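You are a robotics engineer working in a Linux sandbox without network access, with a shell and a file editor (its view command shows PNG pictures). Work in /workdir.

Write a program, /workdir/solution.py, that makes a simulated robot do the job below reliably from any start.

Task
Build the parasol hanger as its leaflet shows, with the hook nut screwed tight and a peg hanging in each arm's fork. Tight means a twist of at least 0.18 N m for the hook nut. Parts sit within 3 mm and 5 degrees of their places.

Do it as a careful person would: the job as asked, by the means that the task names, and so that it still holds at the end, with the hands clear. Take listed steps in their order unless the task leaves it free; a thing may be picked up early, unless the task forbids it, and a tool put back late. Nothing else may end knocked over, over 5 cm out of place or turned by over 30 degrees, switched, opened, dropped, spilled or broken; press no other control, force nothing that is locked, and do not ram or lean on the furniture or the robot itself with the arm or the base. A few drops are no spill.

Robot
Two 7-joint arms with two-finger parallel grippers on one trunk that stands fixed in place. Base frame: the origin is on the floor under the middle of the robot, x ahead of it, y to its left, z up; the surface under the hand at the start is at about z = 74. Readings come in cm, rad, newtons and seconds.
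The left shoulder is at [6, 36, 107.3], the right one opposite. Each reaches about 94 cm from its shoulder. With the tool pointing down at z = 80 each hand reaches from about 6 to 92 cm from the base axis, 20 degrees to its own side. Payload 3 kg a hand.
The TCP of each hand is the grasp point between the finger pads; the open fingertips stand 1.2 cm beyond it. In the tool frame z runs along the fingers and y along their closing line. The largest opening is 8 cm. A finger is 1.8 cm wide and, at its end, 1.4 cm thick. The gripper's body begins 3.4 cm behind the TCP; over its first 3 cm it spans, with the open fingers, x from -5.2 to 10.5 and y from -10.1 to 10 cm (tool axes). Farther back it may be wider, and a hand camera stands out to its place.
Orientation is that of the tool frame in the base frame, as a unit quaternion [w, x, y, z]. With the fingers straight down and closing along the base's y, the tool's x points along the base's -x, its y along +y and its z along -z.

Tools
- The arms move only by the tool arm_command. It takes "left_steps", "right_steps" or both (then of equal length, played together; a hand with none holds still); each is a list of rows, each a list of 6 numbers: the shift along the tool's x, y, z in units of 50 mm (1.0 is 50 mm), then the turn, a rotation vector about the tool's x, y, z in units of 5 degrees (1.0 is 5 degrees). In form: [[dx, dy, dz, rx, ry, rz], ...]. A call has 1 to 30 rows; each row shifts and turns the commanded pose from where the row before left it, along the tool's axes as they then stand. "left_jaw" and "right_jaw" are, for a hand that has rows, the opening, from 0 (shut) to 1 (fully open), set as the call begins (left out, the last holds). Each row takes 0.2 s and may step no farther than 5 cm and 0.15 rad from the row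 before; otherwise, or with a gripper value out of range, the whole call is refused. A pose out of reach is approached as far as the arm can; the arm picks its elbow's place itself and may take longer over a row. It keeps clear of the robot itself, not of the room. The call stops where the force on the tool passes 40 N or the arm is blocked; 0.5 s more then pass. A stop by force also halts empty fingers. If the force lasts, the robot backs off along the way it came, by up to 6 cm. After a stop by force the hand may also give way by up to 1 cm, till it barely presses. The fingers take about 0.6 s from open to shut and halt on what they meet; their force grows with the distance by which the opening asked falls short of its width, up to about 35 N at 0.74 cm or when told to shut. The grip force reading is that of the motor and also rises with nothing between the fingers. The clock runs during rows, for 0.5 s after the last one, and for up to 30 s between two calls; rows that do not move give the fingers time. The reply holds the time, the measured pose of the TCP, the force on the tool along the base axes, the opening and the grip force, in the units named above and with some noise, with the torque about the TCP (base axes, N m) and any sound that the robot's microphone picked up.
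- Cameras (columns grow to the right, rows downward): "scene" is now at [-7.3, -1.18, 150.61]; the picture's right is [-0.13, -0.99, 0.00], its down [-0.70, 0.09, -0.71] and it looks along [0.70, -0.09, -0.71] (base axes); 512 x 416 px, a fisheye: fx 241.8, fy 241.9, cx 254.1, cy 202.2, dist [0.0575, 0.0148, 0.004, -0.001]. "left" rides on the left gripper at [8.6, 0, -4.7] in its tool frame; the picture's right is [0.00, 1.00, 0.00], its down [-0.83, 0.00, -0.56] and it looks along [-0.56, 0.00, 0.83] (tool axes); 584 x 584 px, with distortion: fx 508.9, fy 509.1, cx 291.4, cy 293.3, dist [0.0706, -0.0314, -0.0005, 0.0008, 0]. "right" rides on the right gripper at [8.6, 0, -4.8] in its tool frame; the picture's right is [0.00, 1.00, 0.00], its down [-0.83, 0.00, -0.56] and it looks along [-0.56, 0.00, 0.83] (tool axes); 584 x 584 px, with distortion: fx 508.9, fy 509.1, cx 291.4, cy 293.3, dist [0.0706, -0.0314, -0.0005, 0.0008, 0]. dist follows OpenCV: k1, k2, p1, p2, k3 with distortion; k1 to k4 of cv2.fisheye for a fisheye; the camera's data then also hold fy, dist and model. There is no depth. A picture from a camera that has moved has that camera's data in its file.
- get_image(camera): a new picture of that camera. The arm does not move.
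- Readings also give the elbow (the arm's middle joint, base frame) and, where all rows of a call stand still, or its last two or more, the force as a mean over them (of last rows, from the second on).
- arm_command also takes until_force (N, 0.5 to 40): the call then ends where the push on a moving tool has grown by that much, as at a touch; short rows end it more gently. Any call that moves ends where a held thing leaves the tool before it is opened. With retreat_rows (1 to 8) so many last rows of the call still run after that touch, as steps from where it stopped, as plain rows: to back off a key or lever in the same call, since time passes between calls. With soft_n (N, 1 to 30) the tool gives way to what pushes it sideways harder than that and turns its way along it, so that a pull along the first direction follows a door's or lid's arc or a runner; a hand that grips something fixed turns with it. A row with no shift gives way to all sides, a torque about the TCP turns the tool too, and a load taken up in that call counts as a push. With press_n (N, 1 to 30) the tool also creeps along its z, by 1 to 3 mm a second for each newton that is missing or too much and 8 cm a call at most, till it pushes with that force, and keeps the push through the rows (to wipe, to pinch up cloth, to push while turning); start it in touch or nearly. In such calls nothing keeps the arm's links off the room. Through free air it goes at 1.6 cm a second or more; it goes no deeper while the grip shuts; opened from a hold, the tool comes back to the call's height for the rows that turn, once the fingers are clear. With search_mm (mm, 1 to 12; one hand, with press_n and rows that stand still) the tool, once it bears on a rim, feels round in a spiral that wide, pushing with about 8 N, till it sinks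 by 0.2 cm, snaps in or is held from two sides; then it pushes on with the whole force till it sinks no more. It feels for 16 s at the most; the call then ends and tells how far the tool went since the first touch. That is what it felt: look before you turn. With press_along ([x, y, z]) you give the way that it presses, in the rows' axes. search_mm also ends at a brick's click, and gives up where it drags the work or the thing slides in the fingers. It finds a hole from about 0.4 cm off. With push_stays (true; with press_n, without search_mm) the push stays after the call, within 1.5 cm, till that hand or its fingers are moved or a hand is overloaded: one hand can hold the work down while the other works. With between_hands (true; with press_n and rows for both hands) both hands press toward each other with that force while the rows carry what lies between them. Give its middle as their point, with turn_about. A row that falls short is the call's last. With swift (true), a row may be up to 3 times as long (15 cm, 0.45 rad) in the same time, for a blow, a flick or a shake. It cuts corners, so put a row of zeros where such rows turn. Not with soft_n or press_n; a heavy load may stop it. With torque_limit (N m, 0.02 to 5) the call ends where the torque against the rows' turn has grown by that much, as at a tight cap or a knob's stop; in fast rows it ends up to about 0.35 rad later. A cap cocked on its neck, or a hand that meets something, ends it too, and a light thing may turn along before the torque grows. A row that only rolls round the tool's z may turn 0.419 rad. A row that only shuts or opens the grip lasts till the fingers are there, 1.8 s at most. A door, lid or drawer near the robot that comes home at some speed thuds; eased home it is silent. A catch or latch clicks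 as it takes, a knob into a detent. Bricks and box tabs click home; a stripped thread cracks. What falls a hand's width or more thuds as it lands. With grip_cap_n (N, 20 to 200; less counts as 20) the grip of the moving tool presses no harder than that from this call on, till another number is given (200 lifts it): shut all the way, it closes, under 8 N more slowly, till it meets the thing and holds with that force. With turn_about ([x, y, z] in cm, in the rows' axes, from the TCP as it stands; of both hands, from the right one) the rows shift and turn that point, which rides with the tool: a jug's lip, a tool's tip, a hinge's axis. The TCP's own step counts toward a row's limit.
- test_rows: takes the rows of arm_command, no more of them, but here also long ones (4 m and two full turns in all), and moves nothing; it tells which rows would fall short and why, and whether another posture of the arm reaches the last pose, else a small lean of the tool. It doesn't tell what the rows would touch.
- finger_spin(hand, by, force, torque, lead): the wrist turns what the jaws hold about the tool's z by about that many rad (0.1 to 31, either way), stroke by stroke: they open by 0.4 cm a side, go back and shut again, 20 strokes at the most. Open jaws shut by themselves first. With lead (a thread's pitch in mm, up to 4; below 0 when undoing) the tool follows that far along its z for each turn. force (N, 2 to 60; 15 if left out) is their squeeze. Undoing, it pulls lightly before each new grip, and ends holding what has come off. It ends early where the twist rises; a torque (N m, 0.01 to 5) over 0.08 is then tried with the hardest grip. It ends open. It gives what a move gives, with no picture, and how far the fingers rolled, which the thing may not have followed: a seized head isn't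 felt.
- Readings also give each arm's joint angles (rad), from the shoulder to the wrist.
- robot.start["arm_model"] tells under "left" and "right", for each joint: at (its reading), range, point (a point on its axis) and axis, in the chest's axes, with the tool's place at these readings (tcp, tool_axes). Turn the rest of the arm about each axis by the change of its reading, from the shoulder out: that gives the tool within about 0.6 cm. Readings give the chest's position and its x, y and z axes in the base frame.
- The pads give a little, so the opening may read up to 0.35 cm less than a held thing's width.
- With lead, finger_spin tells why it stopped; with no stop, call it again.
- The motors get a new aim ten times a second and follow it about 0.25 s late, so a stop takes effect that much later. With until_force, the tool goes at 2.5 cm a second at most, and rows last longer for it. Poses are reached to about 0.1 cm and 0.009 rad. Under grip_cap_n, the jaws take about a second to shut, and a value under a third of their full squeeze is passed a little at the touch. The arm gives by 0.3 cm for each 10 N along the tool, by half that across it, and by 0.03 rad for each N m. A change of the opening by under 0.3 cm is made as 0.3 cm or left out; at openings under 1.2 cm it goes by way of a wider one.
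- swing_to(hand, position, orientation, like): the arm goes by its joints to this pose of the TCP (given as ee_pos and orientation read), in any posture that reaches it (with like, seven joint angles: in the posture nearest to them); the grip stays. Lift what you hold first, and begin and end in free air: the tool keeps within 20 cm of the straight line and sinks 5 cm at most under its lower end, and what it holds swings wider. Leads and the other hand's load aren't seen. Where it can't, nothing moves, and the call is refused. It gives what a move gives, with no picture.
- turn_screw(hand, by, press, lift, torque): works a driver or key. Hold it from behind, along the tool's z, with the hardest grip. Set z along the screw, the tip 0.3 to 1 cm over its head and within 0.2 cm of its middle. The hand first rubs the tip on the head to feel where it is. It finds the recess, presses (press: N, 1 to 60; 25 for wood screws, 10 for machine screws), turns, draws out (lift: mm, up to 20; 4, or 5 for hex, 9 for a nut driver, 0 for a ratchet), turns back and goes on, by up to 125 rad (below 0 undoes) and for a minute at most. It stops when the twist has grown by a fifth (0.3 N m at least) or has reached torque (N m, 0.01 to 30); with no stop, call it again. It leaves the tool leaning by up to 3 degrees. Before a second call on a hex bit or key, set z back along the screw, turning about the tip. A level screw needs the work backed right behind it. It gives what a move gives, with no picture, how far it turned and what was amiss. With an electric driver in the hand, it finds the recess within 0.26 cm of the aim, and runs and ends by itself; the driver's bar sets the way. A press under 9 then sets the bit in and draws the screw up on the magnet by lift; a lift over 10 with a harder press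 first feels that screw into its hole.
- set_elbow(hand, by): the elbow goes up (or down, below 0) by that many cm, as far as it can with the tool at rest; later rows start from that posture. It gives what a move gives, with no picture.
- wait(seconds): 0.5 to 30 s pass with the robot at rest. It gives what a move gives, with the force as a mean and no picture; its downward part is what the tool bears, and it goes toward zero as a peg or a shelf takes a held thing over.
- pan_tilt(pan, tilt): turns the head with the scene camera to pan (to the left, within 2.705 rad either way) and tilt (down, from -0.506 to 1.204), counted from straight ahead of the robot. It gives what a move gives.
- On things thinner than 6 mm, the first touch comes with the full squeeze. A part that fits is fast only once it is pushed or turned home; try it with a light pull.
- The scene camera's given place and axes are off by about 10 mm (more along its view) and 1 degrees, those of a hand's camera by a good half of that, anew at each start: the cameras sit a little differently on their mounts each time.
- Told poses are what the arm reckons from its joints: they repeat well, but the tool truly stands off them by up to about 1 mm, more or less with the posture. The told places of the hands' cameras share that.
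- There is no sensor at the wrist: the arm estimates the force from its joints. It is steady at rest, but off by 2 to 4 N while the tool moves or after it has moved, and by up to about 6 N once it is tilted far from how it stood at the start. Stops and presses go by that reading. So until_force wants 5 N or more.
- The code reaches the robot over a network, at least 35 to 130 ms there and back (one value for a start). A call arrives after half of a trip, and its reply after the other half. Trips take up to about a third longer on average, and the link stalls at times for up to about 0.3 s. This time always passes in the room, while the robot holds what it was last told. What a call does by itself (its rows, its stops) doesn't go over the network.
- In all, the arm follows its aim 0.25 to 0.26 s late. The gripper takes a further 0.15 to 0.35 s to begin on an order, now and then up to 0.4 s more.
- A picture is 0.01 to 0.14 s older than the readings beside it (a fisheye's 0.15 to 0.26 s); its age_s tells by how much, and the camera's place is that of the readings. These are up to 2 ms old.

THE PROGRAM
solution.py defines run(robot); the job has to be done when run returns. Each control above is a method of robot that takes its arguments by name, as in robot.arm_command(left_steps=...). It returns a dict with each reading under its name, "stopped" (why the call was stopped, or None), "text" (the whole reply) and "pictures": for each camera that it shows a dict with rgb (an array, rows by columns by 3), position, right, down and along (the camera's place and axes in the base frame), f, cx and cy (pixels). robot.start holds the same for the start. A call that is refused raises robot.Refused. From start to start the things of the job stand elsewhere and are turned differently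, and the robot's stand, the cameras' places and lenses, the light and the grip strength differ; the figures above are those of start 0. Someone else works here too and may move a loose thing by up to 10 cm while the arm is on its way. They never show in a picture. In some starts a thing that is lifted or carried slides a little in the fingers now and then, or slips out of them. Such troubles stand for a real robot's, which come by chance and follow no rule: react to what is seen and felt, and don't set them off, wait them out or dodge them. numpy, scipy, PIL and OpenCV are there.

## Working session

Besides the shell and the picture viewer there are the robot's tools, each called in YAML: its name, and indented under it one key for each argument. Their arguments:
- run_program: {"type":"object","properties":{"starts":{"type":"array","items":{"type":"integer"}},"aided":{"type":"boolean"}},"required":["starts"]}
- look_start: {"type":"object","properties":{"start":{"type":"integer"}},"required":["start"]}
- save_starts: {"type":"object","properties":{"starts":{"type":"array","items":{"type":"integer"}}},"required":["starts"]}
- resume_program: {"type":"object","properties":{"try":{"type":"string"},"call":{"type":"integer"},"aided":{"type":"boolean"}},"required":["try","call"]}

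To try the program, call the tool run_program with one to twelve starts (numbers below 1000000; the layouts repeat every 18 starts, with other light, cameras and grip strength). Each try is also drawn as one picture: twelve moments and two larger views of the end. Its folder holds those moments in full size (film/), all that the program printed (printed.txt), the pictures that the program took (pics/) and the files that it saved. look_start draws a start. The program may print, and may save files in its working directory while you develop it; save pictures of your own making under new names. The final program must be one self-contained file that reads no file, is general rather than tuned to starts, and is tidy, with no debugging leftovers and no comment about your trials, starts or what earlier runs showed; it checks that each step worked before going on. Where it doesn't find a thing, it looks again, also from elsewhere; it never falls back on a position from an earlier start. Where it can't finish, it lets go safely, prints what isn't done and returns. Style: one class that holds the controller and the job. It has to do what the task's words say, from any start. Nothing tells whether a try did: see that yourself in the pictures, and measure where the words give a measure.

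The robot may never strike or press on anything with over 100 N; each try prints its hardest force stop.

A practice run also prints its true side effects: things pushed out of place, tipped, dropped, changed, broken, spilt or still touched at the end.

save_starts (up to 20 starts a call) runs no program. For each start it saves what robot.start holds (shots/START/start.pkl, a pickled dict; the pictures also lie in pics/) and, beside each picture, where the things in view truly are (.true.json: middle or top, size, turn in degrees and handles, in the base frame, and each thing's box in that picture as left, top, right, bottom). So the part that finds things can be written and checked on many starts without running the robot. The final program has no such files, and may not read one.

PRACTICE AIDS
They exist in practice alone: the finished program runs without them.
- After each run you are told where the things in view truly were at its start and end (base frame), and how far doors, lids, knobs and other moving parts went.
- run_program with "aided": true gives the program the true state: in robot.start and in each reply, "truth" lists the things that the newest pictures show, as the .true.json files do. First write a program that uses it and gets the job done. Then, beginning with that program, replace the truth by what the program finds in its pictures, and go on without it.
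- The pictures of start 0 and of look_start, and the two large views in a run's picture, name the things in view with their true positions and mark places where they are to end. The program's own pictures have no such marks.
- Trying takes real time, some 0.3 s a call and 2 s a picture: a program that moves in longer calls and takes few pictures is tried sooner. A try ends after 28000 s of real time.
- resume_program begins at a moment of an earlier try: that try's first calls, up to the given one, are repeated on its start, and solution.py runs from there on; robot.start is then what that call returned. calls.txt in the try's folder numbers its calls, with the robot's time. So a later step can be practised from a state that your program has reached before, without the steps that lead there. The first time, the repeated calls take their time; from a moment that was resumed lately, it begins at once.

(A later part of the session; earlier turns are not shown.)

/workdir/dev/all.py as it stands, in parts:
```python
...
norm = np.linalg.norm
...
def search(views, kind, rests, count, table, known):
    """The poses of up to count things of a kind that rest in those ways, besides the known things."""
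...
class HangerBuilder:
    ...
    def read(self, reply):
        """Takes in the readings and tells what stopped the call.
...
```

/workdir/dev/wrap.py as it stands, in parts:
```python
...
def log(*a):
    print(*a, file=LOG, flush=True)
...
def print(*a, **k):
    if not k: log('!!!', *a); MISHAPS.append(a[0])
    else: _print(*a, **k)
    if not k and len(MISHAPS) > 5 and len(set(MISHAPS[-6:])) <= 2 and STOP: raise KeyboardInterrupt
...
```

```bash
cd /workdir; grep -n "tighten" runs/029_start93/log.txt; dev/lg 029_start93 596 624 170; echo ...;  awk '/Mishap: the nut does not/{f=1} f' runs/029_start93/log.txt | grep -v "pic\|wait\|swing" | head -70 | cut -c1-170
```

```text
942:> tighten right
965:> tighten right
 #596 1180.4 r 8 {'uf': 10} [36.44, 22.19, 87.67] F [0.3, -0.2, 0.5] Tz -0.03 w 2.47 
 = measure nut[36.39 22.13 74.03|0.4 0.1 136.8] -> fit[36.25 21.72 74.22|-0.2 -0.7 135.3] sup 0.73 n257
 #599 1183.6 r 1 [36.22, 21.76, 84.93] F [-0.2, 0.3, -0.5] Tz -0.14 w 2.47 
 #600 1186.0 r 9 {'uf': 8} [36.24, 21.77, 80.69] F [0.2, 0.4, 0.4] Tz -0.1 w 2.47 
 #601 1187.2 r 1 {'right_jaw': 0.0} [36.23, 21.77, 80.68] F [0.3, 0.6, 0.3] Tz -0.1 w 0.62 
 #602 1188.8 r 5 [36.24, 21.7, 87.59] F [0.5, 1.1, -0.8] Tz -0.22 w 0.62 
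> insert right (12)
 #604 1193.2 swing r [70.95, -4.21, 110.87] F [-1.0, 0.1, 0.7] Tz -0.13 w 0.62 dq 0.02
 #605 1194.9 r 2 [71.06, -4.32, 106.86] F [0.5, 1.7, -0.1] Tz 0.01 w 0.62 
 #606 1197.2 r 8 {'uf': 10} [71.05, -4.3, 102.83] F [0.5, 0.6, 0.2] Tz -0.12 w 0.62 
 = measure_load nut[71.02 -4.27 96.20|0.0 -0.3 165.2] -> fit[70.99 -4.35 96.26|-0.6 -1.4 165.4] sup 0.79 n285
 = measure disc[70.92 -4.26 91.32|-0.4 -0.1 -134.7] -> fit[70.84 -4.20 91.25|-1.0 0.3 -134.2] sup 0.85 n178
 = line_up right -> seat[70.84 -4.21 92.13|-0.7 -0.7 165.8] 4.1s
 #609 1204.2 r 7 {'uf': 8} [70.82, -4.34, 100.19] F [0.0, 0.9, 0.3] Tz -0.12 w 0.62 
 #610 1205.5 r 3 {'uf': 8} [70.83, -4.28, 99.97] F [0.2, 0.0, 0.7] Tz -0.14 w 0.62 STOP3
 = measure_load nut[70.89 -4.21 93.45|-0.8 -0.9 166.0] -> fit[70.83 -4.32 93.45|-1.0 -0.9 166.7] sup 0.80 n294
 = measure disc[70.84 -4.20 91.25|-1.0 0.3 -134.2] -> fit[70.84 -4.21 91.34|-0.7 0.3 -134.6] sup 0.83 n187
 = misplacement nut[70.83 -4.32 93.45|-1.0 -0.9 166.7] -> 0.10 1.24 1.4 0.0s
> feel right
 #613 1228.2 r 3 {'press_n': 12, 'search_mm': 4, 'press_along': [-0.001736969228829687, 0.0022332461513524574, 0.999995997766754]} [70.81, -4.41, 99.4] F [1.2, 1.3, 8.3] 
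 = measure_load nut[70.93 -4.32 92.83|-1.4 -0.5 166.0] -> fit[70.79 -4.39 92.86|-1.7 -1.3 166.1] sup 0.76 n302
 = measure disc[70.84 -4.21 91.34|-0.7 0.3 -134.6] -> fit[70.74 -4.43 91.35|-0.6 1.1 -134.8] sup 0.86 n195
 = misplacement nut[70.79 -4.39 92.86|-1.7 -1.3 166.1] -> 0.09 0.64 1.6 0.0s
> tighten right
 #616 1234.5 r 3 {'uf': 7} [70.85, -4.31, 99.36] F [0.9, 0.6, 10.4] Tz -0.16 w 0.61 
 #617 1241.2 r 30 {'torque_limit': 0.45} [70.88, -3.98, 99.3] F [-0.3, 0.9, 12.4] Tz -0.2 w 0.61 
 #618 1243.2 r 1 {'right_jaw': 0.65} [70.86, -3.95, 99.31] F [0.4, 1.3, -1.1] Tz -0.21 w 5.19 
 #619 1249.9 r 30 [70.8, -4.37, 98.29] F [-0.4, 1.2, -0.4] Tz -0.05 w 5.19 
 #620 1251.5 r 1 {'right_jaw': 0.0} [70.83, -4.37, 98.3] F [0.2, 2.2, -2.0] Tz 0.04 w 0.21 
> release right [0.00 0.00 7.00|0.0 0.0 0.0]
 #621 1253.1 r 1 {'right_jaw': 0.65} [70.85, -4.37, 98.41] F [-0.2, 1.7, -0.9] Tz -0.03 w 5.19 
 #622 1254.3 r 3 [70.88, -4.39, 105.38] F [1.9, 1.5, -1.6] Tz -0.14 w 5.19 
!!! Mishap: the nut does not come tight
CHECKPOINT 622
> settle nut[70.73 -4.45 92.23|1.2 0.0 -14.7]
 = direct_plan (2) -> plan(nut[70.73 -4.45 92.23|1.2 0.0 -14.7] right [0.00 0.00 6.65|180.0 0.0 0.0] cost 4.0 None) 0.2s
> grasp right nut[70.73 -4.45 92.23|1.2 0.0 -14.7] grip[0.00 0.00 6.65|180.0 0.0 0.0] [0.00 0.00 7.00|0.0 0.0 0.0]
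 #624 1257.0 r 1 {'right_jaw': 0.3075} [70.87, -4.38, 105.36] F [1.9, 1.5, -1.3] Tz -0.15 w 2.5 
...
!!! Mishap: the nut does not come tight
CHECKPOINT 622
> settle nut[70.73 -4.45 92.23|1.2 0.0 -14.7]
 = direct_plan (2) -> plan(nut[70.73 -4.45 92.23|1.2 0.0 -14.7] right [0.00 0.00 6.65|180.0 0.0 0.0] cost 4.0 None) 0.2s
> grasp right nut[70.73 -4.45 92.23|1.2 0.0 -14.7] grip[0.00 0.00 6.65|180.0 0.0 0.0] [0.00 0.00 7.00|0.0 0.0 0.0]
   #624 1257.0 arm_c r 1 {'right_jaw': 0.3075} [70.87, -4.38, 105.36] F [1.9, 1.5, -1.3] Tz -0.15 w 2.5   
 = measure nut[70.73 -4.45 92.23|1.2 0.0 -14.7] -> fit[71.03 -4.13 93.00|0.3 0.7 -12.4] sup 0.80 n267 sd [0.03 0.01 0.06 0.15 0.29 0.36] 1.0s
   #628 1261.3 arm_c r 1  [71.1, -4.2, 103.91] F [1.0, 0.4, 0.0] Tz 0.04 w 2.5   
   #629 1263.7 arm_c r 9 {'until_force': 8} [71.09, -4.15, 99.62] F [-0.5, 0.7, 1.5] Tz -0.01 w 2.5   
   #630 1264.7 arm_c r 1 {'right_jaw': 0.0} [71.1, -4.15, 99.63] F [-0.1, 0.4, 1.4] Tz 0.0 w 0.61   
> tighten right
   #631 1265.9 arm_c r 3 {'until_force': 7} [71.11, -4.14, 99.62] F [-0.3, 0.4, 4.9] Tz 0.0 w 0.61   
   #632 1272.6 arm_c r 30 {'torque_limit': 0.45} [71.0, -3.94, 99.56] F [-1.0, -0.3, 5.7] Tz -0.13 w 0.61   
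   #633 1274.6 arm_c r 1 {'right_jaw': 0.65} [70.99, -3.94, 99.56] F [0.0, -0.1, 1.1] Tz -0.15 w 5.15   
   #634 1281.3 arm_c r 30  [70.86, -4.28, 99.21] F [2.0, 0.8, -0.2] Tz -0.19 w 5.15   
   #635 1282.7 arm_c r 1 {'right_jaw': 0.0} [70.83, -4.26, 99.11] F [2.2, 1.0, 0.1] Tz -0.19 w 0.62   
   #636 1289.4 arm_c r 30 {'torque_limit': 0.45} [70.85, -4.29, 99.06] F [1.8, -0.9, -0.5] Tz -0.01 w 0.62   
   #637 1290.8 arm_c r 1 {'right_jaw': 0.65} [70.83, -4.25, 99.06] F [1.2, -0.6, -0.5] Tz -0.02 w 5.19   
   #638 1297.4 arm_c r 30  [70.85, -4.16, 99.33] F [0.1, 0.5, -0.2] Tz -0.22 w 5.19   
   #639 1299.1 arm_c r 1 {'right_jaw': 0.0} [70.84, -4.15, 99.32] F [-0.1, 0.8, 0.0] Tz -0.21 w 0.62   
   #640 1306.9 arm_c r 30 {'torque_limit': 0.45} [70.88, -4.19, 99.26] F [2.3, -0.6, 1.1] Tz -0.07 w 0.62   
   #641 1308.6 arm_c r 1 {'right_jaw': 0.65} [70.88, -4.18, 99.26] F [1.8, -0.5, 1.1] Tz -0.09 w 5.23   
   #642 1315.2 arm_c r 30  [70.83, -4.23, 99.26] F [0.9, -0.1, -0.3] Tz 0.07 w 5.23   
   #643 1317.0 arm_c r 1 {'right_jaw': 0.0} [70.82, -4.23, 99.26] F [1.2, -0.2, 0.3] Tz 0.08 w 0.62   
   #644 1323.7 arm_c r 30 {'torque_limit': 0.45} [70.79, -4.19, 99.21] F [1.7, 0.9, -0.7] Tz -0.19 w 0.62   
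   #645 1325.1 arm_c r 1 {'right_jaw': 0.65} [70.8, -4.2, 99.21] F [1.1, 0.9, -0.9] Tz -0.13 w 5.17   
   #646 1331.8 arm_c r 30  [70.81, -4.19, 99.19] F [1.2, 0.7, 0.9] Tz -0.07 w 5.17   
   #647 1333.2 arm_c r 1 {'right_jaw': 0.0} [70.82, -4.2, 99.24] F [1.7, 0.6, 0.6] Tz -0.11 w 0.62   
   #648 1339.8 arm_c r 30 {'torque_limit': 0.45} [70.81, -4.19, 99.18] F [0.5, -0.6, 1.9] Tz -0.19 w 0.62   
   #649 1341.2 arm_c r 1 {'right_jaw': 0.65} [70.81, -4.19, 99.16] F [0.8, -0.9, -0.1] Tz -0.14 w 5.25   
   #650 1347.9 arm_c r 30  [70.84, -4.28, 99.16] F [2.1, 1.0, -0.6] Tz -0.13 w 5.25   
   #651 1349.5 arm_c r 1 {'right_jaw': 0.0} [70.84, -4.23, 99.16] F [1.6, 0.3, -0.3] Tz -0.15 w 0.62   
   #652 1356.5 arm_c r 30 {'torque_limit': 0.45} [70.84, -4.22, 99.09] F [1.5, -0.1, 2.9] Tz -0.19 w 0.62   
   #653 1358.0 arm_c r 1 {'right_jaw': 0.65} [70.83, -4.21, 99.07] F [0.9, -0.2, 0.9] Tz -0.21 w 5.15   
   #654 1364.6 arm_c r 30  [70.83, -4.16, 99.11] F [0.0, 0.2, -0.6] Tz -0.23 w 5.15   
   #655 1366.4 arm_c r 1 {'right_jaw': 0.0} [70.81, -4.18, 99.08] F [0.0, 0.3, -0.3] Tz -0.2 w 0.62   
   #656 1373.6 arm_c r 30 {'torque_limit': 0.45} [70.87, -4.2, 99.01] F [1.6, 0.5, -0.6] Tz -0.08 w 0.62   
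   #657 1375.2 arm_c r 1 {'right_jaw': 0.65} [70.86, -4.2, 99.01] F [0.8, 0.1, -0.3] Tz -0.15 w 5.25   
   #658 1381.8 arm_c r 30  [70.88, -4.28, 99.04] F [1.4, 1.5, 0.3] Tz -0.11 w 5.25   
   #659 1383.5 arm_c r 1 {'right_jaw': 0.0} [70.82, -4.2, 99.07] F [1.0, 1.4, 0.7] Tz -0.05 w 0.62   
   #660 1385.7 arm_c r 30 {'torque_limit': 0.45} [70.84, -4.12, 99.07] F [1.4, 2.7, 0.0] Tz 0.01 w 0.62 stopped in row 7 (right hand): the torque grew by the amount asked
   #661 1387.3 arm_c r 1 {'right_jaw': 0.65} [70.85, -4.14, 99.06] F [0.9, 1.4, -0.3] Tz -0.3 w 5.17   
   #662 1389.0 arm_c r 5  [70.79, -4.19, 99.02] F [0.0, 0.0, -1.4] Tz -0.06 w 5.17   
   #663 1390.8 arm_c r 1 {'right_jaw': 0.0} [70.82, -4.17, 99.02] F [1.8, 2.1, -0.9] Tz -0.35 w 0.64   
   #664 1392.9 arm_c r 30 {'torque_limit': 0.45} [70.87, -4.13, 99.02] F [2.9, 1.0, -0.3] Tz 0.21 w 0.62 stopped in row 7 (right hand): the torque grew by the amount aske
   #665 1394.3 arm_c r 1 {'right_jaw': 0.65} [70.87, -4.15, 98.99] F [1.1, 0.1, -0.7] Tz -0.01 w 5.2   
> release right [0.00 0.00 5.00|0.0 0.0 0.0]
   #666 1395.1 arm_c r 1 {'right_jaw': 0.65} [70.88, -4.15, 99.0] F [1.2, -0.1, -0.7] Tz 0.0 w 5.2   
   #667 1396.4 arm_c r 3  [70.85, -4.16, 104.0] F [0.6, 1.4, -2.5] Tz -0.09 w 5.2   
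 = measure disc[70.74 -4.43 91.35|-0.6 1.1 -134.8] -> fit[70.85 -4.13 91.25|-0.5 0.6 -134.6] sup 0.81 n186 sd [0.02 0.02 0.04 0.46 0.47 1.74] 0.4s
> confirm nut[70.85 -4.14 92.13|-0.6 -0.4 137.5] 
 = measure nut[70.85 -4.14 92.13|-0.6 -0.4 137.5] -> fit[71.01 -4.21 92.50|-0.2 -0.5 135.5] sup 0.79 n284 sd [0.02 0.03 0.05 0.25 0.23 0.35] 0.6s
 = misplacement nut[71.01 -4.21 92.50|-0.2 -0.5 135.5] -> 0.17 0.37 2.1 0.0s
CHECKPOINT 669
> add peg
 = direct_plan (111) -> plan(peg[77.20 -34.17 74.64|-0.5 0.3 89.6] right [0.00 0.00 7.70|180.0 0.0 180.0] cost 0.5 None) 0.1s
> grasp right peg[77.20 -34.17 74.64|-0.5 0.3 89.6] grip[0.00 0.00 7.70|180.0 0.0 180.0] [0.00 0.00 7.00|0.0 0.0 0.0]
   #671 1403.6 arm_c r 1 {'right_jaw': 0.4125} [70.83, -4.15, 104.02] F [1.0, 1.1, -2.2] Tz -0.07 w 3.3   
 = measure peg[77.20 -34.17 74.64|-0.5 0.3 89.6] -> fit[77.08 -34.22 74.76|-0.2 1.2 90.6] sup 0.57 n233 sd [0.01 0.05 0.09 0.59 0.21 0.84] 1.1s
   #675 1408.7 arm_c r 1  [77.09, -34.01, 86.74] F [0.3, 0.3, 0.5] Tz -0.05 w 3.3   
   #676 1411.1 arm_c r 9 {'until_force': 8} [77.04, -34.07, 82.39] F [0.0, 0.5, 0.9] Tz 0.05 w 3.3   
   #677 1412.3 arm_c r 1 {'right_jaw': 0.0} [77.05, -34.05, 82.41] F [-0.1, 0.4, 0.7] Tz 0.0 w 1.36   
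   #678 1414.0 arm_c r 5  [76.98, -34.06, 89.34] F [1.4, -0.7, -2.0] Tz -0.11 w 1.36   
> insert right (16)
   #679 1415.5 arm_c r 1  [77.03, -34.06, 93.2] F [0.3, 1.0, -1.6] Tz -0.04 w 1.36   
   #685 1425.7 arm_c r 7  [60.99, 5.81, 104.36] F [0.4, 0.2, 0.6] Tz -0.08 w 1.36   
   #686 1427.9 arm_c r 8 {'until_force': 10} [60.98, 5.79, 100.33] F [0.6, -0.6, 0.5] Tz 0.03 w 1.36   
 = measure_load peg[60.95 5.80 92.67|-0.1 0.2 -44.3] -> fit[60.91 5.77 92.75|-0.4 0.4 -44.6] sup 0.73 n329 sd [0.05 0.01 0.03 0.13 0.35 0.44] 2.8s
 = measure arm[69.92 -3.15 89.43|0.1 -0.3 135.4] -> fit[69.82 -3.01 89.42|-0.2 -0.4 133.9] sup 0.76 n125 sd [0.05 0.05 0.09 0.85 0.77 0.14] 0.4s
 = line_up right -> seat[60.99 6.18 85.15|0.2 0.4 -46.1] 3.9s
```

```bash
cd /workdir; python - <<'E'
import glob,re
for f in sorted(glob.glob('runs/02[569]_start*/log.txt')):
    L=open(f).read().split('\n')
    for i,l in enumerate(L):
        if l.startswith('!!!') and ('arm was missed' in l or 'arm needs another' in l):
            if '_start74' in f: continue
            j=max(k for k in range(i) if L[k].startswith('> grasp'))
            g=re.findall(r'\[(.*?)\]',L[j]); m=[x for x in L[j:i] if x.startswith(' = measure')][-1]
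            fit=re.search(r'fit\[(.*?)\] sup (\S+)',m)
            k=L.index(m,j)
            rest=[(re.search(r'(\S+)\] F',x).group(1),re.search(r' w (\S+)',x).group(1),'S' if 'stopped' in x else '') for x in L[k:i] if ' F [' in x]
            print(f[5:-8].replace('_start',''),L[i-1].split()[0] if rest else '', 'M' if 'missed' in l else 'N',g[0],'/',g[1],'/',fit.group(1),fit.group(2),' '.join(':'.join(r) for r in rest[1:3]))
E
```

```text
02556  N 16.60 -11.50 74.24|1.3 1.6 45.5 / 4.00 0.00 2.31|180.0 -12.0 180.0 / 16.52 -11.47 76.88|178.9 2.5 45.1 0.54 
02556 #512 M 44.20 -19.52 74.52|86.6 -2.6 -113.4 / 2.05 1.08 1.02|90.0 0.0 9.4 / 44.20 -19.53 74.63|89.1 -3.0 -113.5 0.95 76.21:3.54:S 82.72:3.55:
02556 #567 M 16.53 -11.72 74.04|-1.2 0.4 45.2 / 6.00 0.00 2.31|180.0 -12.0 180.0 / 16.29 -11.82 74.49|-2.3 1.9 45.0 0.53 76.36:2.4: 76.39:0.0:
02556 #648 M 44.19 -19.51 74.52|88.6 -1.6 -113.4 / 2.03 1.04 1.02|90.0 0.0 10.4 / 44.14 -19.44 74.56|90.6 -3.1 -113.6 0.96 76.16:3.5:S 82.59:3.5:
02559 #488 M 44.86 -33.19 75.31|92.1 1.8 -136.8 / 1.99 0.46 1.02|90.0 0.0 13.8 / 44.85 -33.34 75.36|90.7 0.5 -136.9 0.93 76.14:3.54:S 82.33:3.54:
02559 #540 M 44.90 -33.24 75.34|92.8 1.8 -136.9 / 1.98 0.48 1.02|90.0 0.0 13.8 / 44.86 -33.37 75.41|91.3 0.7 -136.9 0.93 76.13:3.55:S 82.46:3.55:
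02559  N 36.67 6.91 75.11|87.1 1.7 -136.7 / 1.98 0.71 1.02|90.0 0.0 25.7 / 36.69 6.76 74.42|88.3 -4.4 -136.4 0.87 
02569  N 51.15 19.61 74.01|10.2 -12.4 -6.7 / 4.00 0.00 2.31|180.0 -12.0 180.0 / 50.06 18.74 75.90|-177.5 -11.6 -5.9 0.63 
02569  N 47.57 24.40 74.97|-11.8 0.2 85.9 / 4.00 0.00 2.15|180.0 0.0 180.0 / 46.88 24.25 74.84|-0.7 0.1 85.8 0.90 
02677 #441 M 44.85 -33.28 75.34|89.9 2.0 -136.9 / 1.99 0.36 1.02|90.0 0.0 14.0 / 44.75 -33.33 75.40|90.2 0.5 -136.7 0.97 76.19:3.51:S 82.28:3.54:
02677 #539 M 44.84 -33.26 75.37|92.1 1.7 -136.8 / 1.99 0.47 1.02|90.0 0.0 13.7 / 44.86 -33.28 75.51|91.0 1.1 -136.8 0.97 76.14:3.54:S 82.56:3.54:
02687  N 49.86 18.39 75.33|1.6 -1.0 -4.6 / 4.00 0.00 2.15|180.0 0.0 180.0 / 49.94 18.67 76.64|-177.9 -5.5 -4.5 0.70 
02687  N 49.94 18.67 76.64|-177.9 -5.5 -4.5 / 7.08 0.00 0.59|0.0 6.5 0.0 / 50.22 18.86 74.15|0.3 -0.6 -4.3 0.94 
02691  N 60.62 42.37 74.03|-10.6 -5.5 56.7 / 4.00 0.00 2.31|180.0 -12.0 180.0 / 59.79 42.20 76.07|176.4 -6.9 56.0 0.79 
02981  N 39.09 27.79 74.10|15.0 -1.5 117.8 / 4.00 0.00 2.15|180.0 0.0 180.0 / 39.48 27.71 74.08|4.3 -0.2 117.9 0.53 
02982  N 38.81 27.62 73.95|1.0 -7.7 2.2 / 4.00 0.00 2.15|180.0 0.0 180.0 / 39.97 27.55 76.03|177.8 -8.0 2.7 0.45 
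02982 #382 M 30.88 20.79 73.98|0.7 -0.2 -89.6 / 4.00 0.00 2.15|180.0 0.0 180.0 / 30.77 21.16 74.30|0.7 0.6 -89.6 0.61 76.16:2.39: 76.16:0.0:
02992 #275 M 31.65 -0.35 73.99|0.3 0.2 -7.0 / 4.00 0.00 2.15|180.0 0.0 180.0 / 31.49 -0.34 74.39|0.4 1.2 -7.0 0.86 76.73:2.42:S 83.21:2.42:
02993 #186 M 92.18 18.66 74.98|-3.8 1.7 104.0 / 0.15 0.00 2.58|-180.0 -28.2 -180.0 / 92.33 18.76 74.86|-3.6 -1.0 104.2 0.85 77.43:4.33: 77.41:0.0:
02997  N 78.63 -6.01 73.99|-0.3 0.5 90.3 / 2.19 0.00 2.69|180.0 -12.5 0.0 / 78.87 -6.08 73.88|-11.0 -0.3 90.1 0.71 
02997  N 78.85 -6.06 73.96|-11.0 -0.3 90.1 / 0.30 -0.00 2.35|180.0 0.3 0.0 / 78.46 -5.86 74.14|-0.6 0.6 89.9 0.69 
02997 #192 M 78.48 -5.88 74.00|-0.6 0.6 89.9 / 12.04 0.00 2.86|-180.0 -2.5 -180.0 / 78.61 -6.10 74.15|-0.7 0.2 90.0 0.75 76.68:4.51: 76.72:0.0:
02997 #516 M 38.15 -26.69 74.58|-90.0 -0.8 122.4 / 2.01 -0.90 1.02|-90.0 0.0 -11.2 / 38.18 -26.72 74.59|-90.3 -2.8 122.5 0.97 75.48:3.62: 75.49:0.0:
02997  N 43.76 -23.98 74.45|-84.4 -5.2 113.6 / 8.63 -0.32 1.02|90.0 0.0 -174.8 / 43.95 -23.79 74.75|-89.2 -1.3 113.8 0.92 
```

```bash
cd /workdir; cat > dev/moved.py <<'E'
"""moved.py RUN... : for each mishap, the loose things that differ between the state at the mishap and after the next survey"""
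import sys,re,numpy as np
for r in sys.argv[1:]:
    L=open(f'/workdir/runs/{r}/log.txt').read().split('\n'); n=0
    for i,l in enumerate(L):
        if l.startswith('   #'): n=l.split()[0]
        if l.startswith('!!!') and ('missed' in l or 'not where' in l or 'did not stay' in l):
            j=max(k for k in range(i) if L[k].startswith(' = measure '))
            kind,a,b=re.match(r' = measure (\w+)\[(.*?)\] -> fit\[(.*?)\]',L[j]).groups()
            s=next((x for x in L[i:] if 'STOCK' in x),'')
            p=np.array(a.split('|')[0].split(),float)
            c=sorted(re.findall(kind+r'\[(.*?)\]',s),key=lambda x:np.linalg.norm(np.array(x.split('|')[0].split(),float)-p))
            print(r,n,l[12:40],'| exp',a,'| fit',b,'| then',c[:1])
E
python dev/moved.py 029_start{72,81,82,84,92,93,97,106}
```

```text
029_start72 #207 the hub is not where it was | exp 41.57 -16.03 74.09|0.2 -0.1 -90.0 | fit 42.58 -17.24 77.22|-180.0 -0.2 -90.5 | then ['37.85 -20.53 74.19|-2.2 -0.7 0.9']
029_start72 #594 the nut is not where it was | exp 43.75 14.04 84.89|-67.2 -10.0 175.5 | fit 43.78 14.01 84.96|-66.2 -10.7 175.8 | then ['41.14 21.95 75.83|-100.9 -1.2 43.5']
029_start81 #190 the hub is not where it was | exp 70.89 23.75 74.07|0.4 -0.2 32.7 | fit 70.32 24.74 76.64|-178.9 -1.2 35.3 | then ['73.13 31.78 74.08|0.6 0.4 34.8']
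029_start82 #382 the arm was missed by the fi | exp 30.88 20.79 73.98|0.7 -0.2 -89.6 | fit 30.77 21.16 74.30|0.7 0.6 -89.6 | then ['36.08 18.81 73.98|0.3 -0.1 -76.1']
029_start84 #183 the hub was missed by the fi | exp 75.10 -10.43 74.15|0.5 0.0 1.6 | fit 74.94 -10.63 74.10|0.4 -0.0 1.8 | then ['75.07 -10.46 74.13|0.0 0.1 1.7']
029_start92 #275 the arm was missed by the fi | exp 31.65 -0.35 73.99|0.3 0.2 -7.0 | fit 31.49 -0.34 74.39|0.4 1.2 -7.0 | then ['24.16 3.09 74.20|-1.9 1.5 -5.9']
029_start92 #920 the arm is not where it was | exp 61.02 -0.49 89.34|1.0 1.1 -89.7 | fit 60.64 -0.54 89.40|0.5 1.0 -89.8 | then ['61.08 -0.82 89.23|0.0 -0.0 -93.7']
029_start93 #186 the arm was missed by the fi | exp 92.18 18.66 74.98|-3.8 1.7 104.0 | fit 92.33 18.76 74.86|-3.6 -1.0 104.2 | then ['92.14 18.76 75.16|-1.2 1.2 105.0']
029_start97 #192 the arm was missed by the fi | exp 78.48 -5.88 74.00|-0.6 0.6 89.9 | fit 78.61 -6.10 74.15|-0.7 0.2 90.0 | then ['70.84 -2.44 75.58|-87.7 3.7 33.6']
029_start97 #516 the arm was missed by the fi | exp 38.15 -26.69 74.58|-90.0 -0.8 122.4 | fit 38.18 -26.72 74.59|-90.3 -2.8 122.5 | then ['43.76 -23.98 74.45|-84.4 -5.2 113.6']
029_start106 #200 the arm did not stay where i | exp 38.48 -18.34 74.29|-0.2 0.2 134.9 | fit 38.30 -18.18 73.93|1.1 -1.7 140.1 | then ['38.93 -18.10 74.53|-82.1 -1.6 139.9']
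```

```bash
cd /workdir; dev/lg 029_start92 880 921 175; grep "STOCK" runs/029_start92/log.txt | cut -c1-130; dev/lg 029_start93 176 187 175
```

```text
 #880 1800.7 r 2 [77.39, -20.59, 93.65] F [1.3, -1.7, 0.8] Tz 0.1 w 1.36 
 #886 1810.9 swing r [75.02, 0.89, 104.73] F [0.4, 0.0, 0.4] Tz 0.06 w 1.36 dq 0.04
 #887 1813.2 r 9 {'uf': 10} [75.05, 0.9, 100.66] F [0.7, 1.1, 0.7] Tz 0.18 w 1.36 
 = measure_load peg[75.16 1.04 92.75|1.0 -0.9 0.4] -> fit[75.22 0.91 92.80|1.2 -1.2 1.1] sup 0.74 n300
 = measure arm[62.51 1.02 89.40|1.1 -1.0 0.3] -> fit[62.38 0.55 89.46|-0.2 -1.3 -5.2] sup 0.76 n159
 #890 1817.8 r 1 [74.82, 0.7, 104.63] F [0.4, -0.4, 0.1] Tz 0.12 w 1.36 
 #891 1818.7 swing r [74.59, -0.47, 104.78] F [1.3, 2.1, 2.6] Tz -0.15 w 1.36 dq 0.02
 #892 1820.9 r 8 {'uf': 10} [74.55, -0.45, 100.82] F [0.2, -1.3, 3.0] Tz 0.13 w 1.36 
 = measure_load peg[74.97 -0.57 92.95|-0.5 -1.5 -5.3] -> fit[74.75 -0.71 92.91|-0.5 -1.5 -5.4] sup 0.75 n300
 = measure arm[62.38 0.55 89.46|-0.2 -1.3 -5.2] -> fit[62.38 0.59 89.52|-0.2 -1.1 -5.3] sup 0.75 n99
 = line_up right -> seat[75.13 -0.61 85.41|-0.2 -1.1 -5.3] 5.5s
 #895 1826.7 r 8 {'uf': 8} [77.61, -0.73, 100.83] F [1.1, -0.2, 1.6] Tz 0.0 w 1.36 
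 #896 1830.9 r 18 {'uf': 8} [77.88, -0.74, 94.01] F [0.0, -0.5, 1.0] Tz 0.04 w 1.36 
 #897 1833.0 r 8 {'uf': 8} [74.82, -0.49, 94.0] F [1.0, 0.3, 0.0] Tz -0.12 w 1.36 
 = measure_load peg[75.20 -0.58 86.09|-0.3 -1.3 -5.5] -> fit[74.95 -0.73 86.07|-0.3 -1.0 -5.3] sup 0.66 n243
 = measure arm[62.38 0.59 89.52|-0.2 -1.1 -5.3] -> fit[62.33 0.49 89.46|-1.0 -1.0 -5.6] sup 0.72 n159
 = misplacement peg[74.95 -0.73 86.07|-0.3 -1.0 -5.3] -> 0.12 0.73 0.8 0.0s
> push_home right
 #900 1837.1 r 1 {'uf': 8} [74.81, -0.6, 93.84] F [1.5, 0.3, 0.7] Tz 0.01 w 1.36 
 = misplacement peg[75.17 -0.81 85.99|-1.1 -1.1 -5.8] -> 0.11 0.66 0.2 0.0s
 #901 1838.2 r 3 {'uf': 8} [74.89, -0.57, 93.26] F [1.2, -0.2, 1.9] Tz -0.02 w 1.36 
> release right [0.00 0.00 5.00|0.0 0.0 0.0]
 #902 1839.4 r 1 {'right_jaw': 0.4125} [74.88, -0.58, 93.27] F [1.1, -0.1, 2.0] Tz -0.02 w 3.25 
 #903 1840.6 r 3 [74.86, -0.66, 98.22] F [1.3, -0.1, -0.3] Tz 0.03 w 3.25 
 = measure arm[62.33 0.49 89.46|-1.0 -1.0 -5.6] -> fit[62.41 0.58 89.46|-0.7 -1.2 -6.3] sup 0.73 n225
> confirm peg[75.14 -0.87 85.38|-0.7 -1.2 -6.3] 
 = measure peg[75.14 -0.87 85.38|-0.7 -1.2 -6.3] -> fit[75.02 -0.82 85.19|-0.1 -1.4 -5.5] sup 0.60 n178
 = misplacement peg[75.02 -0.82 85.19|-0.1 -1.4 -5.5] -> 0.15 -0.19 1.0 0.0s
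CHECKPOINT 905
> add peg
 = direct_plan (17) -> plan(peg[73.68 -15.96 74.60|-1.3 0.3 84.3] right [0.00 0.00 7.70|180.0 0.0 180.0] cost 4.5 None) 0.4s
> grasp right peg[73.68 -15.96 74.60|-1.3 0.3 84.3] grip[0.00 0.00 7.70|180.0 0.0 180.0] [0.00 0.00 7.00|0.0 0.0 0.0]
 #907 1845.2 r 1 {'right_jaw': 0.4125} [74.88, -0.57, 98.27] F [1.7, -0.5, -0.8] Tz -0.02 w 3.25 
 #908 1847.6 swing r [73.49, -15.92, 93.31] F [2.5, 1.7, 1.0] Tz 0.01 w 3.25 dq 0.01
 #909 1849.8 r 8 {'uf': 10} [73.53, -15.9, 89.27] F [1.4, -0.9, 2.3] Tz -0.02 w 3.25 
 = measure peg[73.68 -15.96 74.60|-1.3 0.3 84.3] -> fit[73.31 -15.81 74.77|0.1 1.5 83.2] sup 0.60 n236
 #912 1852.8 r 1 [73.34, -15.63, 86.74] F [1.1, -2.0, 2.7] Tz -0.19 w 3.25 
 #913 1855.2 r 9 {'uf': 8} [73.35, -15.62, 82.39] F [0.8, -0.1, 2.9] Tz 0.12 w 3.25 
 #914 1856.7 r 1 {'right_jaw': 0.0} [73.35, -15.62, 82.41] F [0.8, -0.2, 3.1] Tz 0.12 w 1.36 
 #915 1858.2 r 5 [73.33, -15.62, 89.37] F [2.2, -0.2, -0.6] Tz -0.02 w 1.36 
> insert right (4)
 #916 1859.3 r 1 [73.35, -15.64, 93.38] F [0.8, 0.3, 2.8] Tz -0.04 w 1.36 
 #917 1860.9 swing r [60.84, -13.38, 103.9] F [1.1, -1.6, 1.6] Tz -0.08 w 1.36 dq 0.07
 #918 1863.2 r 9 {'uf': 10} [60.91, -13.43, 99.86] F [2.6, -1.2, 3.3] Tz 0.11 w 1.36 
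 = measure_load peg[61.04 -13.27 92.17|-1.1 -1.2 90.5] -> fit[60.99 -13.37 92.34|-2.5 -1.4 90.9] sup 0.70 n357
 = measure arm[61.02 -0.49 89.34|1.0 1.1 -89.7] -> fit[60.64 -0.54 89.40|0.5 1.0 -89.8] sup 0.15 n109
!!! Mishap: the arm is not where it was
CHECKPOINT 920
> put_aside right
> set_down right (54)
   STOCK table 73.99 leaflet[82.29 0.82 73.99|-0.0 0.0 -0.2] foot[61.02 0.93 74.00|0.0 -0.0 -0.4] arm[65.03 -40.83 73.95|-0.7 -0.8
   STOCK table 73.99 leaflet[82.29 0.82 73.99|-0.0 0.0 -0.2] foot[61.03 0.95 73.89|0.2 -0.3 -2.4] arm[62.06 1.91 89.17|-0.0 -0.3 4
   STOCK table 73.99 leaflet[82.29 0.82 73.99|-0.0 0.0 -0.2] foot[61.18 0.67 73.96|-0.0 -0.0 -3.7] arm[62.30 1.67 89.23|-0.0 -0.0 
 #176 416.8 l 1 {'left_jaw': np.float64(0.5345148660778845)} [27.97, 50.0, 115.96] F [-1.3, -0.2, -0.2] Tz -0.14 w 4.33 
 #179 423.1 swing l [91.76, 18.69, 84.54] F [-0.7, -0.3, -1.1] Tz -0.17 w 4.33 dq 0.05
 = measure arm[92.18 18.66 74.98|-3.8 1.7 104.0] -> fit[92.33 18.76 74.86|-3.6 -1.0 104.2] sup 0.85 n171
 #182 425.9 l 1 [91.84, 18.72, 81.52] F [-0.9, -1.4, -1.4] Tz -0.18 w 4.33 
 #183 428.4 l 9 {'uf': 8} [91.86, 18.73, 77.43] F [-1.8, -1.8, 0.5] Tz -0.05 w 4.33 
 #184 430.1 l 1 {'left_jaw': 0.0} [91.85, 18.73, 77.41] F [-1.9, -0.8, -1.0] Tz -0.12 w 0.0 
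 #185 431.3 l 1 {'left_jaw': np.float64(0.5345148660778845)} [91.86, 18.73, 77.42] F [-1.8, -0.7, -0.8] Tz -0.13 w 4.32 
 #186 432.7 l 3 [91.89, 18.77, 84.38] F [-1.7, -0.1, 0.0] Tz -0.13 w 4.32 
!!! Mishap: the arm was missed by the fingers
CHECKPOINT 186
> survey
```

```bash
cd /workdir; awk '/^   #/{n=$1; h=$4} /^> (add|restage|tighten|settle|survey)/{print n,$0} /^ = line_up/{print n,$0} /stopped|leant|Mishap/{print substr($0,1,200)}' runs/029_start92/log.txt | sed -n '1,400p' | cut -c1-150 | grep -v "^#[0-9]* > restage" | tail -75
```

```text
#1 > survey
#73  = line_up left -> seat[33.50 -7.90 73.99|0.0 0.0 0.0] 2.3s
   #75 171.2 arm_c l 11 {'until_force': 6} [33.45, -7.86, 75.44] F [-0.2, 1.4, 0.9] Tz 0.12 w 5.53 stopped in row 11 (left hand): the force on the too
#94  = line_up right -> seat[28.10 1.21 73.95|0.0 0.0 90.0] 2.3s
   #96 234.9 arm_c r 11 {'until_force': 6} [28.1, 5.48, 76.11] F [1.1, -0.5, 3.4] Tz 0.06 w 0.49 stopped in row 11 (right hand): the force on the tool
#117  = line_up left -> seat[41.21 -10.99 73.95|0.0 0.0 -135.0] 1.8s
#137  = line_up left -> seat[24.41 -1.87 75.71|-99.5 -8.2 -162.1] 3.7s
   #139 348.1 arm_c l 11 {'until_force': 6} [25.0, -3.07, 77.55] F [-1.6, 0.9, 0.0] Tz 0.02 w 2.03 stopped in row 11 (left hand): the force on the too
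#180  = line_up left -> seat[50.09 35.69 73.95|0.0 0.0 45.0] 2.1s
   #182 445.0 arm_c l 11 {'until_force': 6} [53.01, 38.54, 76.17] F [0.2, 0.2, 1.0] Tz 0.07 w 0.49 stopped in row 11 (left hand): the force on the too
#186 > add post
#200  = line_up left -> seat[61.12 0.92 75.24|-0.1 0.1 -0.4] 3.5s
#210 > add hub
#229  = line_up left -> seat[60.99 0.97 89.05|0.1 -0.2 179.7] 6.7s
#239 > add arm
#256  = line_up right -> seat[61.94 2.15 89.42|0.2 0.1 44.3] 3.1s
#266 > add arm
   #274 643.3 arm_c r 9 {'until_force': 8} [35.8, -0.9, 76.73] F [-0.1, 0.7, 2.9] Tz -0.18 w 2.42 stopped in row 9 (right hand): the force on the tool
!!! Mishap: the arm was missed by the fingers
#276 > survey
#319 > add arm
#340  = line_up right -> seat[62.65 1.24 89.39|-0.5 1.7 1.2] 5.9s
#350 > add arm
#370  = line_up left -> seat[59.78 1.10 89.49|1.0 -2.8 179.8] 3.3s
#380 > add arm
#402  = line_up right -> seat[59.87 2.12 89.41|1.6 0.4 134.2] 3.1s
#412 > add arm
#431  = line_up left -> seat[61.18 -0.30 89.47|0.1 -2.6 -89.8] 2.8s
#441 > add arm
#458  = line_up right -> seat[60.75 2.48 89.42|0.2 0.3 91.0] 3.1s
#468 > add arm
#490  = line_up right -> seat[62.20 0.16 89.43|-0.5 -0.5 -42.5] 2.9s
#500 > add arm
#517  = line_up right -> seat[23.77 12.26 74.56|91.5 -2.7 20.8] 3.8s
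   #519 1075.9 arm_c r 11 {'until_force': 6} [29.53, 13.32, 75.55] F [0.3, -1.2, 2.4] Tz 0.16 w 1.89 stopped in row 11 (right hand): the force on the 
#524 > add arm
#559  = line_up left -> seat[60.19 -0.01 89.44|0.4 -0.8 -132.5] 3.1s
#569 > add disc
#585  = line_up right -> seat[61.01 0.96 91.49|0.4 -0.1 2.1] 3.2s
#595 > add nut
#631  = line_up right -> seat[60.80 0.69 92.27|0.3 0.6 -1.2] 4.4s
   #633 1280.0 arm_c r 3 {'until_force': 8} [60.95, 0.69, 100.4] F [2.2, 0.1, 4.5] Tz -0.12 w 0.63 stopped in row 3 (right hand): the force on the too
#638 > tighten right
#654 > settle nut[60.91 1.07 92.92|0.2 -0.7 0.7]
#661 > tighten right
   #687 1470.1 arm_c r 30 {'torque_limit': 0.45} [60.85, 0.7, 99.2] F [1.9, 0.3, 1.0] Tz 0.37 w 0.63 stopped in row 9 (right hand): the torque grew by
   #691 1476.7 arm_c r 30 {'torque_limit': 0.45} [60.82, 0.75, 99.09] F [1.6, -0.9, 2.7] Tz 0.37 w 0.63 stopped in row 5 (right hand): the torque grew
#697 > add peg
#715  = line_up right -> seat[46.79 1.54 85.17|0.1 0.1 175.0] 4.7s
#727 > add peg
#743  = line_up right -> seat[50.20 -8.53 84.94|0.7 -0.4 41.7] 3.5s
#755 > add peg
#772  = line_up right -> seat[51.36 11.27 85.11|-0.4 -0.4 130.5] 5.6s
#784 > add peg
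#811  = line_up right -> seat[71.83 9.74 85.45|-0.6 -0.9 40.1] 6.4s
#823 > add peg
#855  = line_up right -> seat[62.19 14.90 85.20|1.2 0.2 -94.8] 8.4s
#867 > add peg
#894  = line_up right -> seat[75.13 -0.61 85.41|-0.2 -1.1 -5.3] 5.5s
#906 > add peg
!!! Mishap: the arm is not where it was
#927  = line_up right -> seat[33.50 8.30 73.99|0.0 0.0 135.0] 2.9s
#934 > survey
#979 > add peg
#995  = line_up right -> seat[70.10 -10.31 85.30|-0.0 1.0 129.8] 3.2s
#1007 > add peg
#1019  = line_up right -> seat[60.10 -13.77 85.22|-0.1 0.9 84.8] 2.3s
```

```bash
cd /workdir; dev/lg 029_start92 628 697 150 | sed 's/sup.*//' ; grep -n "foot\[" runs/029_start92/log.txt | grep -v STOCK | cut -c1-140
```

```text
 #629 1271.8 swing r [61.1, 0.86, 102.9] F [0.8, -0.1, 0.4] Tz 0.08 w 0.63 dq 0.01
 = measure_load nut[61.11 0.88 96.27|0.1 -0.2 -1.6] -> fit[60.76 0.66 96.02|-0.3 1.0 -1.9] 
 = measure disc[61.07 0.88 91.36|-0.0 -0.1 -1.5] -> fit[60.79 0.69 91.39|0.3 0.6 -1.2] 
 = line_up right -> seat[60.80 0.69 92.27|0.3 0.6 -1.2] 4.4s
 #632 1278.6 r 6 {'uf': 8} [60.86, 0.66, 100.66] F [3.9, -1.6, 3.3] Tz 0.09 w 0.63 
 #633 1280.0 r 3 {'uf': 8} [60.95, 0.69, 100.4] F [2.2, 0.1, 4.5] Tz -0.12 w 0.63 STOP3
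 = measure_load nut[60.80 0.72 93.50|0.1 0.3 -1.4] -> fit[60.61 0.54 93.55|0.0 0.2 -1.5] 
 = measure disc[60.79 0.69 91.39|0.3 0.6 -1.2] -> fit[60.69 0.65 91.42|0.4 0.3 -0.9] 
 = misplacement nut[60.61 0.54 93.55|0.0 0.2 -1.5] -> 0.13 1.25 0.7 0.0s
> feel right
 #636 1302.8 r 3 {'press_n': 12, 'search_mm': 4, 'press_along': [-0.013917703578909478, 0.00813865712157488, 0.9998700214464614]} [61.0, 0.7, 99.78] F
 = measure_load nut[60.90 0.72 92.87|0.2 0.7 -0.3] -> fit[60.66 0.59 92.93|0.6 0.9 -0.3] 
 = measure disc[60.69 0.65 91.42|0.4 0.3 -0.9] -> fit[60.65 0.53 91.40|0.6 -0.2 -1.0] 
 = misplacement nut[60.66 0.59 92.93|0.6 0.9 -0.3] -> 0.08 0.64 1.3 0.0s
> tighten right
 #639 1309.5 r 3 {'uf': 7} [60.99, 0.77, 99.78] F [-0.4, -0.2, 11.8] Tz -0.05 w 0.63 
 #640 1316.5 r 30 {'torque_limit': 0.45} [60.84, 1.02, 99.7] F [0.4, -0.8, 14.8] Tz -0.03 w 0.63 
 #641 1318.4 r 1 {'right_jaw': 0.65} [60.81, 1.03, 99.69] F [0.4, -0.5, 1.4] Tz -0.07 w 5.18 
 #642 1325.0 r 30 [60.74, 0.6, 98.91] F [0.0, -1.1, 0.6] Tz -0.21 w 5.18 
 #643 1326.6 r 1 {'right_jaw': 0.0} [60.75, 0.6, 98.91] F [0.0, -0.4, 1.3] Tz -0.16 w 0.63 
 #644 1336.4 r 30 {'torque_limit': 0.45} [60.78, 0.6, 98.83] F [1.3, 0.6, 3.2] Tz -0.06 w 0.63 
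 #645 1337.8 r 1 {'right_jaw': 0.65} [60.71, 0.55, 98.75] F [0.7, -0.1, 1.1] Tz -0.14 w 5.21 
 #646 1339.5 r 6 [60.72, 0.56, 98.74] F [-0.7, -0.7, 1.1] Tz -0.18 w 5.21 
 #647 1341.1 r 1 {'right_jaw': 0.0} [60.72, 0.57, 98.75] F [-0.7, 0.1, 1.3] Tz -0.14 w 0.63 
 #648 1343.1 r 5 {'torque_limit': 0.45} [60.72, 0.64, 98.75] F [2.2, -0.7, 1.1] Tz 0.06 w 0.63 
 #649 1344.4 r 1 {'right_jaw': 0.65} [60.71, 0.61, 98.75] F [0.8, -1.6, 2.6] Tz 0.0 w 5.14 
> release right [0.00 0.00 5.00|0.0 0.0 0.0]
 #650 1345.2 r 1 {'right_jaw': 0.65} [60.71, 0.61, 98.75] F [0.9, -1.7, 2.6] Tz 0.0 w 5.14 
 #651 1346.3 r 3 [60.8, 0.58, 103.73] F [0.8, 0.2, -0.2] Tz -0.18 w 5.14 
 = measure disc[60.65 0.53 91.40|0.6 -0.2 -1.0] -> fit[61.04 1.00 91.40|0.4 -0.2 -1.2] 
> confirm nut[60.64 0.52 92.28|0.6 -0.3 9.1] 
 = measure nut[60.64 0.52 92.28|0.6 -0.3 9.1] -> fit[60.91 1.07 92.92|0.2 -0.7 0.7] 
 = misplacement nut[60.91 1.07 92.92|0.2 -0.7 0.7] -> 0.61 0.63 8.4 0.0s
CHECKPOINT 653
> settle nut[60.91 1.07 92.92|0.2 -0.7 0.7]
 = direct_plan (4) -> plan(nut[60.91 1.07 92.92|0.2 -0.7 0.7] right [0.00 0.00 6.65|180.0 0.0 0.0] cost 0.0 None) 0.1s
> grasp right nut[60.91 1.07 92.92|0.2 -0.7 0.7] grip[0.00 0.00 6.65|180.0 0.0 0.0] [0.00 0.00 7.00|0.0 0.0 0.0]
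 #655 1351.0 r 1 {'right_jaw': 0.3075} [60.78, 0.58, 103.75] F [0.5, 0.6, 0.4] Tz -0.25 w 2.45 
 #656 1356.0 swing r [60.86, 0.98, 106.63] F [1.8, -0.6, 0.3] Tz 0.04 w 2.45 dq 0.01
 = measure nut[60.91 1.07 92.92|0.2 -0.7 0.7] -> fit[60.95 0.80 93.03|-0.2 0.6 0.6] 
 #659 1359.0 r 1 [61.09, 0.83, 103.96] F [1.0, -0.2, 2.2] Tz -0.02 w 2.45 
 #660 1361.3 r 9 {'uf': 8} [61.13, 0.83, 99.66] F [0.2, 1.0, 2.1] Tz 0.23 w 2.45 
 #661 1362.7 r 1 {'right_jaw': 0.0} [61.12, 0.84, 99.64] F [0.2, 1.0, 2.1] Tz 0.23 w 0.59 
> tighten right
 #662 1363.9 r 3 {'uf': 7} [61.14, 0.86, 99.64] F [0.0, 1.0, 5.7] Tz 0.23 w 0.59 
 #663 1370.5 r 30 {'torque_limit': 0.45} [61.24, 0.99, 99.57] F [-1.9, -0.7, 5.3] Tz 0.07 w 0.59 
 #664 1372.4 r 1 {'right_jaw': 0.65} [61.23, 1.02, 99.58] F [-1.0, -1.0, 0.3] Tz 0.05 w 5.14 
 #665 1379.0 r 30 [60.8, 0.55, 99.18] F [1.5, -0.2, 0.0] Tz -0.02 w 5.14 
 #666 1380.6 r 1 {'right_jaw': 0.0} [60.79, 0.61, 99.19] F [1.8, -0.5, 2.0] Tz -0.16 w 0.63 
 #667 1391.2 r 30 {'torque_limit': 0.45} [60.81, 0.65, 99.14] F [1.3, 0.5, 2.0] Tz -0.06 w 0.63 
 #668 1392.5 r 1 {'right_jaw': 0.65} [60.81, 0.63, 99.13] F [0.6, -0.5, 2.0] Tz -0.06 w 5.18 
 #669 1399.1 r 30 [60.76, 0.72, 99.36] F [1.4, -2.1, 2.3] Tz 0.08 w 5.18 
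 #670 1400.5 r 1 {'right_jaw': 0.0} [60.83, 0.66, 99.37] F [1.2, -1.3, 2.3] Tz 0.02 w 0.63 
 #671 1407.4 r 30 {'torque_limit': 0.45} [60.83, 0.65, 99.31] F [0.5, -0.9, 2.7] Tz 0.37 w 0.63 
 #672 1408.8 r 1 {'right_jaw': 0.65} [60.81, 0.66, 99.29] F [0.8, -0.6, -0.2] Tz 0.18 w 5.21 
 #673 1415.4 r 30 [60.72, 0.73, 99.29] F [1.7, 1.0, 0.9] Tz -0.03 w 5.21 
 #674 1417.0 r 1 {'right_jaw': 0.0} [60.73, 0.72, 99.31] F [1.6, 0.6, 0.7] Tz 0.01 w 0.63 
 #675 1423.5 r 30 {'torque_limit': 0.45} [60.78, 0.68, 99.26] F [2.7, -1.1, 4.5] Tz 0.06 w 0.63 
 #676 1425.1 r 1 {'right_jaw': 0.65} [60.83, 0.7, 99.19] F [1.1, 0.0, 0.4] Tz 0.08 w 5.25 
 #677 1431.7 r 30 [60.71, 0.63, 99.27] F [0.8, 0.9, 1.9] Tz 0.03 w 5.25 
 #678 1433.4 r 1 {'right_jaw': 0.0} [60.73, 0.7, 99.29] F [2.3, 0.0, 2.6] Tz 0.07 w 0.63 
 #679 1440.0 r 30 {'torque_limit': 0.45} [60.75, 0.7, 99.24] F [3.0, -1.9, 5.4] Tz -0.04 w 0.63 
 #680 1441.6 r 1 {'right_jaw': 0.65} [60.74, 0.68, 99.17] F [0.8, 0.5, 3.3] Tz -0.06 w 5.18 
 #681 1448.2 r 30 [60.78, 0.75, 99.25] F [1.0, -1.6, 1.3] Tz -0.03 w 5.18 
 #682 1449.7 r 1 {'right_jaw': 0.0} [60.79, 0.74, 99.24] F [0.7, -1.2, 0.4] Tz -0.04 w 0.63 
 #683 1457.1 r 30 {'torque_limit': 0.45} [60.78, 0.68, 99.2] F [1.7, -0.8, 5.7] Tz 0.09 w 0.63 
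 #684 1458.7 r 1 {'right_jaw': 0.65} [60.79, 0.71, 99.07] F [2.4, -0.1, 2.9] Tz 0.04 w 5.21 
 #685 1465.3 r 30 [60.77, 0.65, 99.19] F [-0.1, -0.2, 2.1] Tz 0.15 w 5.21 
 #686 1467.0 r 1 {'right_jaw': 0.0} [60.78, 0.65, 99.2] F [-0.3, -0.2, 2.0] Tz 0.15 w 0.59 
 #687 1470.1 r 30 {'torque_limit': 0.45} [60.85, 0.7, 99.2] F [1.9, 0.3, 1.0] Tz 0.37 w 0.63 stopped in row 9 (right hand): the torque grew by the amo
 #688 1471.7 r 1 {'right_jaw': 0.65} [60.81, 0.71, 99.19] F [1.9, -0.2, 2.2] Tz -0.03 w 5.21 
 #689 1473.4 r 6 [60.77, 0.69, 99.1] F [-0.4, -0.2, 1.3] Tz -0.09 w 5.21 
 #690 1474.8 r 1 {'right_jaw': 0.0} [60.81, 0.74, 99.09] F [1.9, 2.3, 1.6] Tz -0.38 w 0.63 
 #691 1476.7 r 30 {'torque_limit': 0.45} [60.82, 0.75, 99.09] F [1.6, -0.9, 2.7] Tz 0.37 w 0.63 stopped in row 5 (right hand): the torque grew by the 
 #692 1477.9 r 1 {'right_jaw': 0.65} [60.84, 0.76, 99.09] F [1.0, -0.3, 1.2] Tz 0.02 w 5.18 
> release right [0.00 0.00 5.00|0.0 0.0 0.0]
 #693 1478.7 r 1 {'right_jaw': 0.65} [60.84, 0.76, 99.09] F [0.9, -0.1, 1.3] Tz 0.02 w 5.18 
 #694 1479.8 r 3 [60.78, 0.7, 104.16] F [2.1, -2.2, -0.2] Tz -0.32 w 5.18 
 = measure disc[60.65 0.53 91.40|0.6 -0.2 -1.0] -> fit[60.87 0.57 91.35|-0.2 -0.2 -1.0] 
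> confirm nut[60.87 0.57 92.23|-0.1 -0.3 -34.4] 
 = measure nut[60.87 0.57 92.23|-0.1 -0.3 -34.4] -> fit[60.99 0.53 92.55|-0.3 0.6 -40.2] 
 = misplacement nut[60.99 0.53 92.55|-0.3 0.6 -40.2] -> 0.14 0.32 5.9 0.0s
CHECKPOINT 696
> add peg
 = direct_plan (153) -> plan(peg[71.99 -28.52 74.55|-0.9 0.1 84.7] right [0.00 0.00 7.70|180.0 0.0 180.0] cost 0.5 None) 0.2s
> grasp right peg[71.99 -28.52 74.55|-0.9 0.1 84.7] grip[0.00 0.00 7.70|180.0 0.0 180.0] [0.00 0.00 7.00|0.0 0.0 0.0]
274: = measure foot[61.02 0.93 74.00|0.0 -0.0 -0.4] -> fit[61.12 0.92 74.09|-0.1 0.1 -0.4] sup 0.84 n476 sd [0.01 0.01 0.03 0.15 0.18 0.78] 
281: = measure foot[61.12 0.92 74.09|-0.1 0.1 -0.4] -> fit[61.11 0.91 74.07|-0.1 0.1 -0.3] sup 0.83 n520 sd [0.01 0.01 0.02 0.14 0.17 0.71] 
292: = measure foot[61.11 0.91 74.07|-0.1 0.1 -0.3] -> fit[61.13 0.91 74.05|-0.0 0.1 -0.2] sup 0.83 n503 sd [0.01 0.01 0.02 0.15 0.17 0.75] 
1635:   foot[61.18 0.67 73.96|-0.0 -0.0 -3.7] False False None
```

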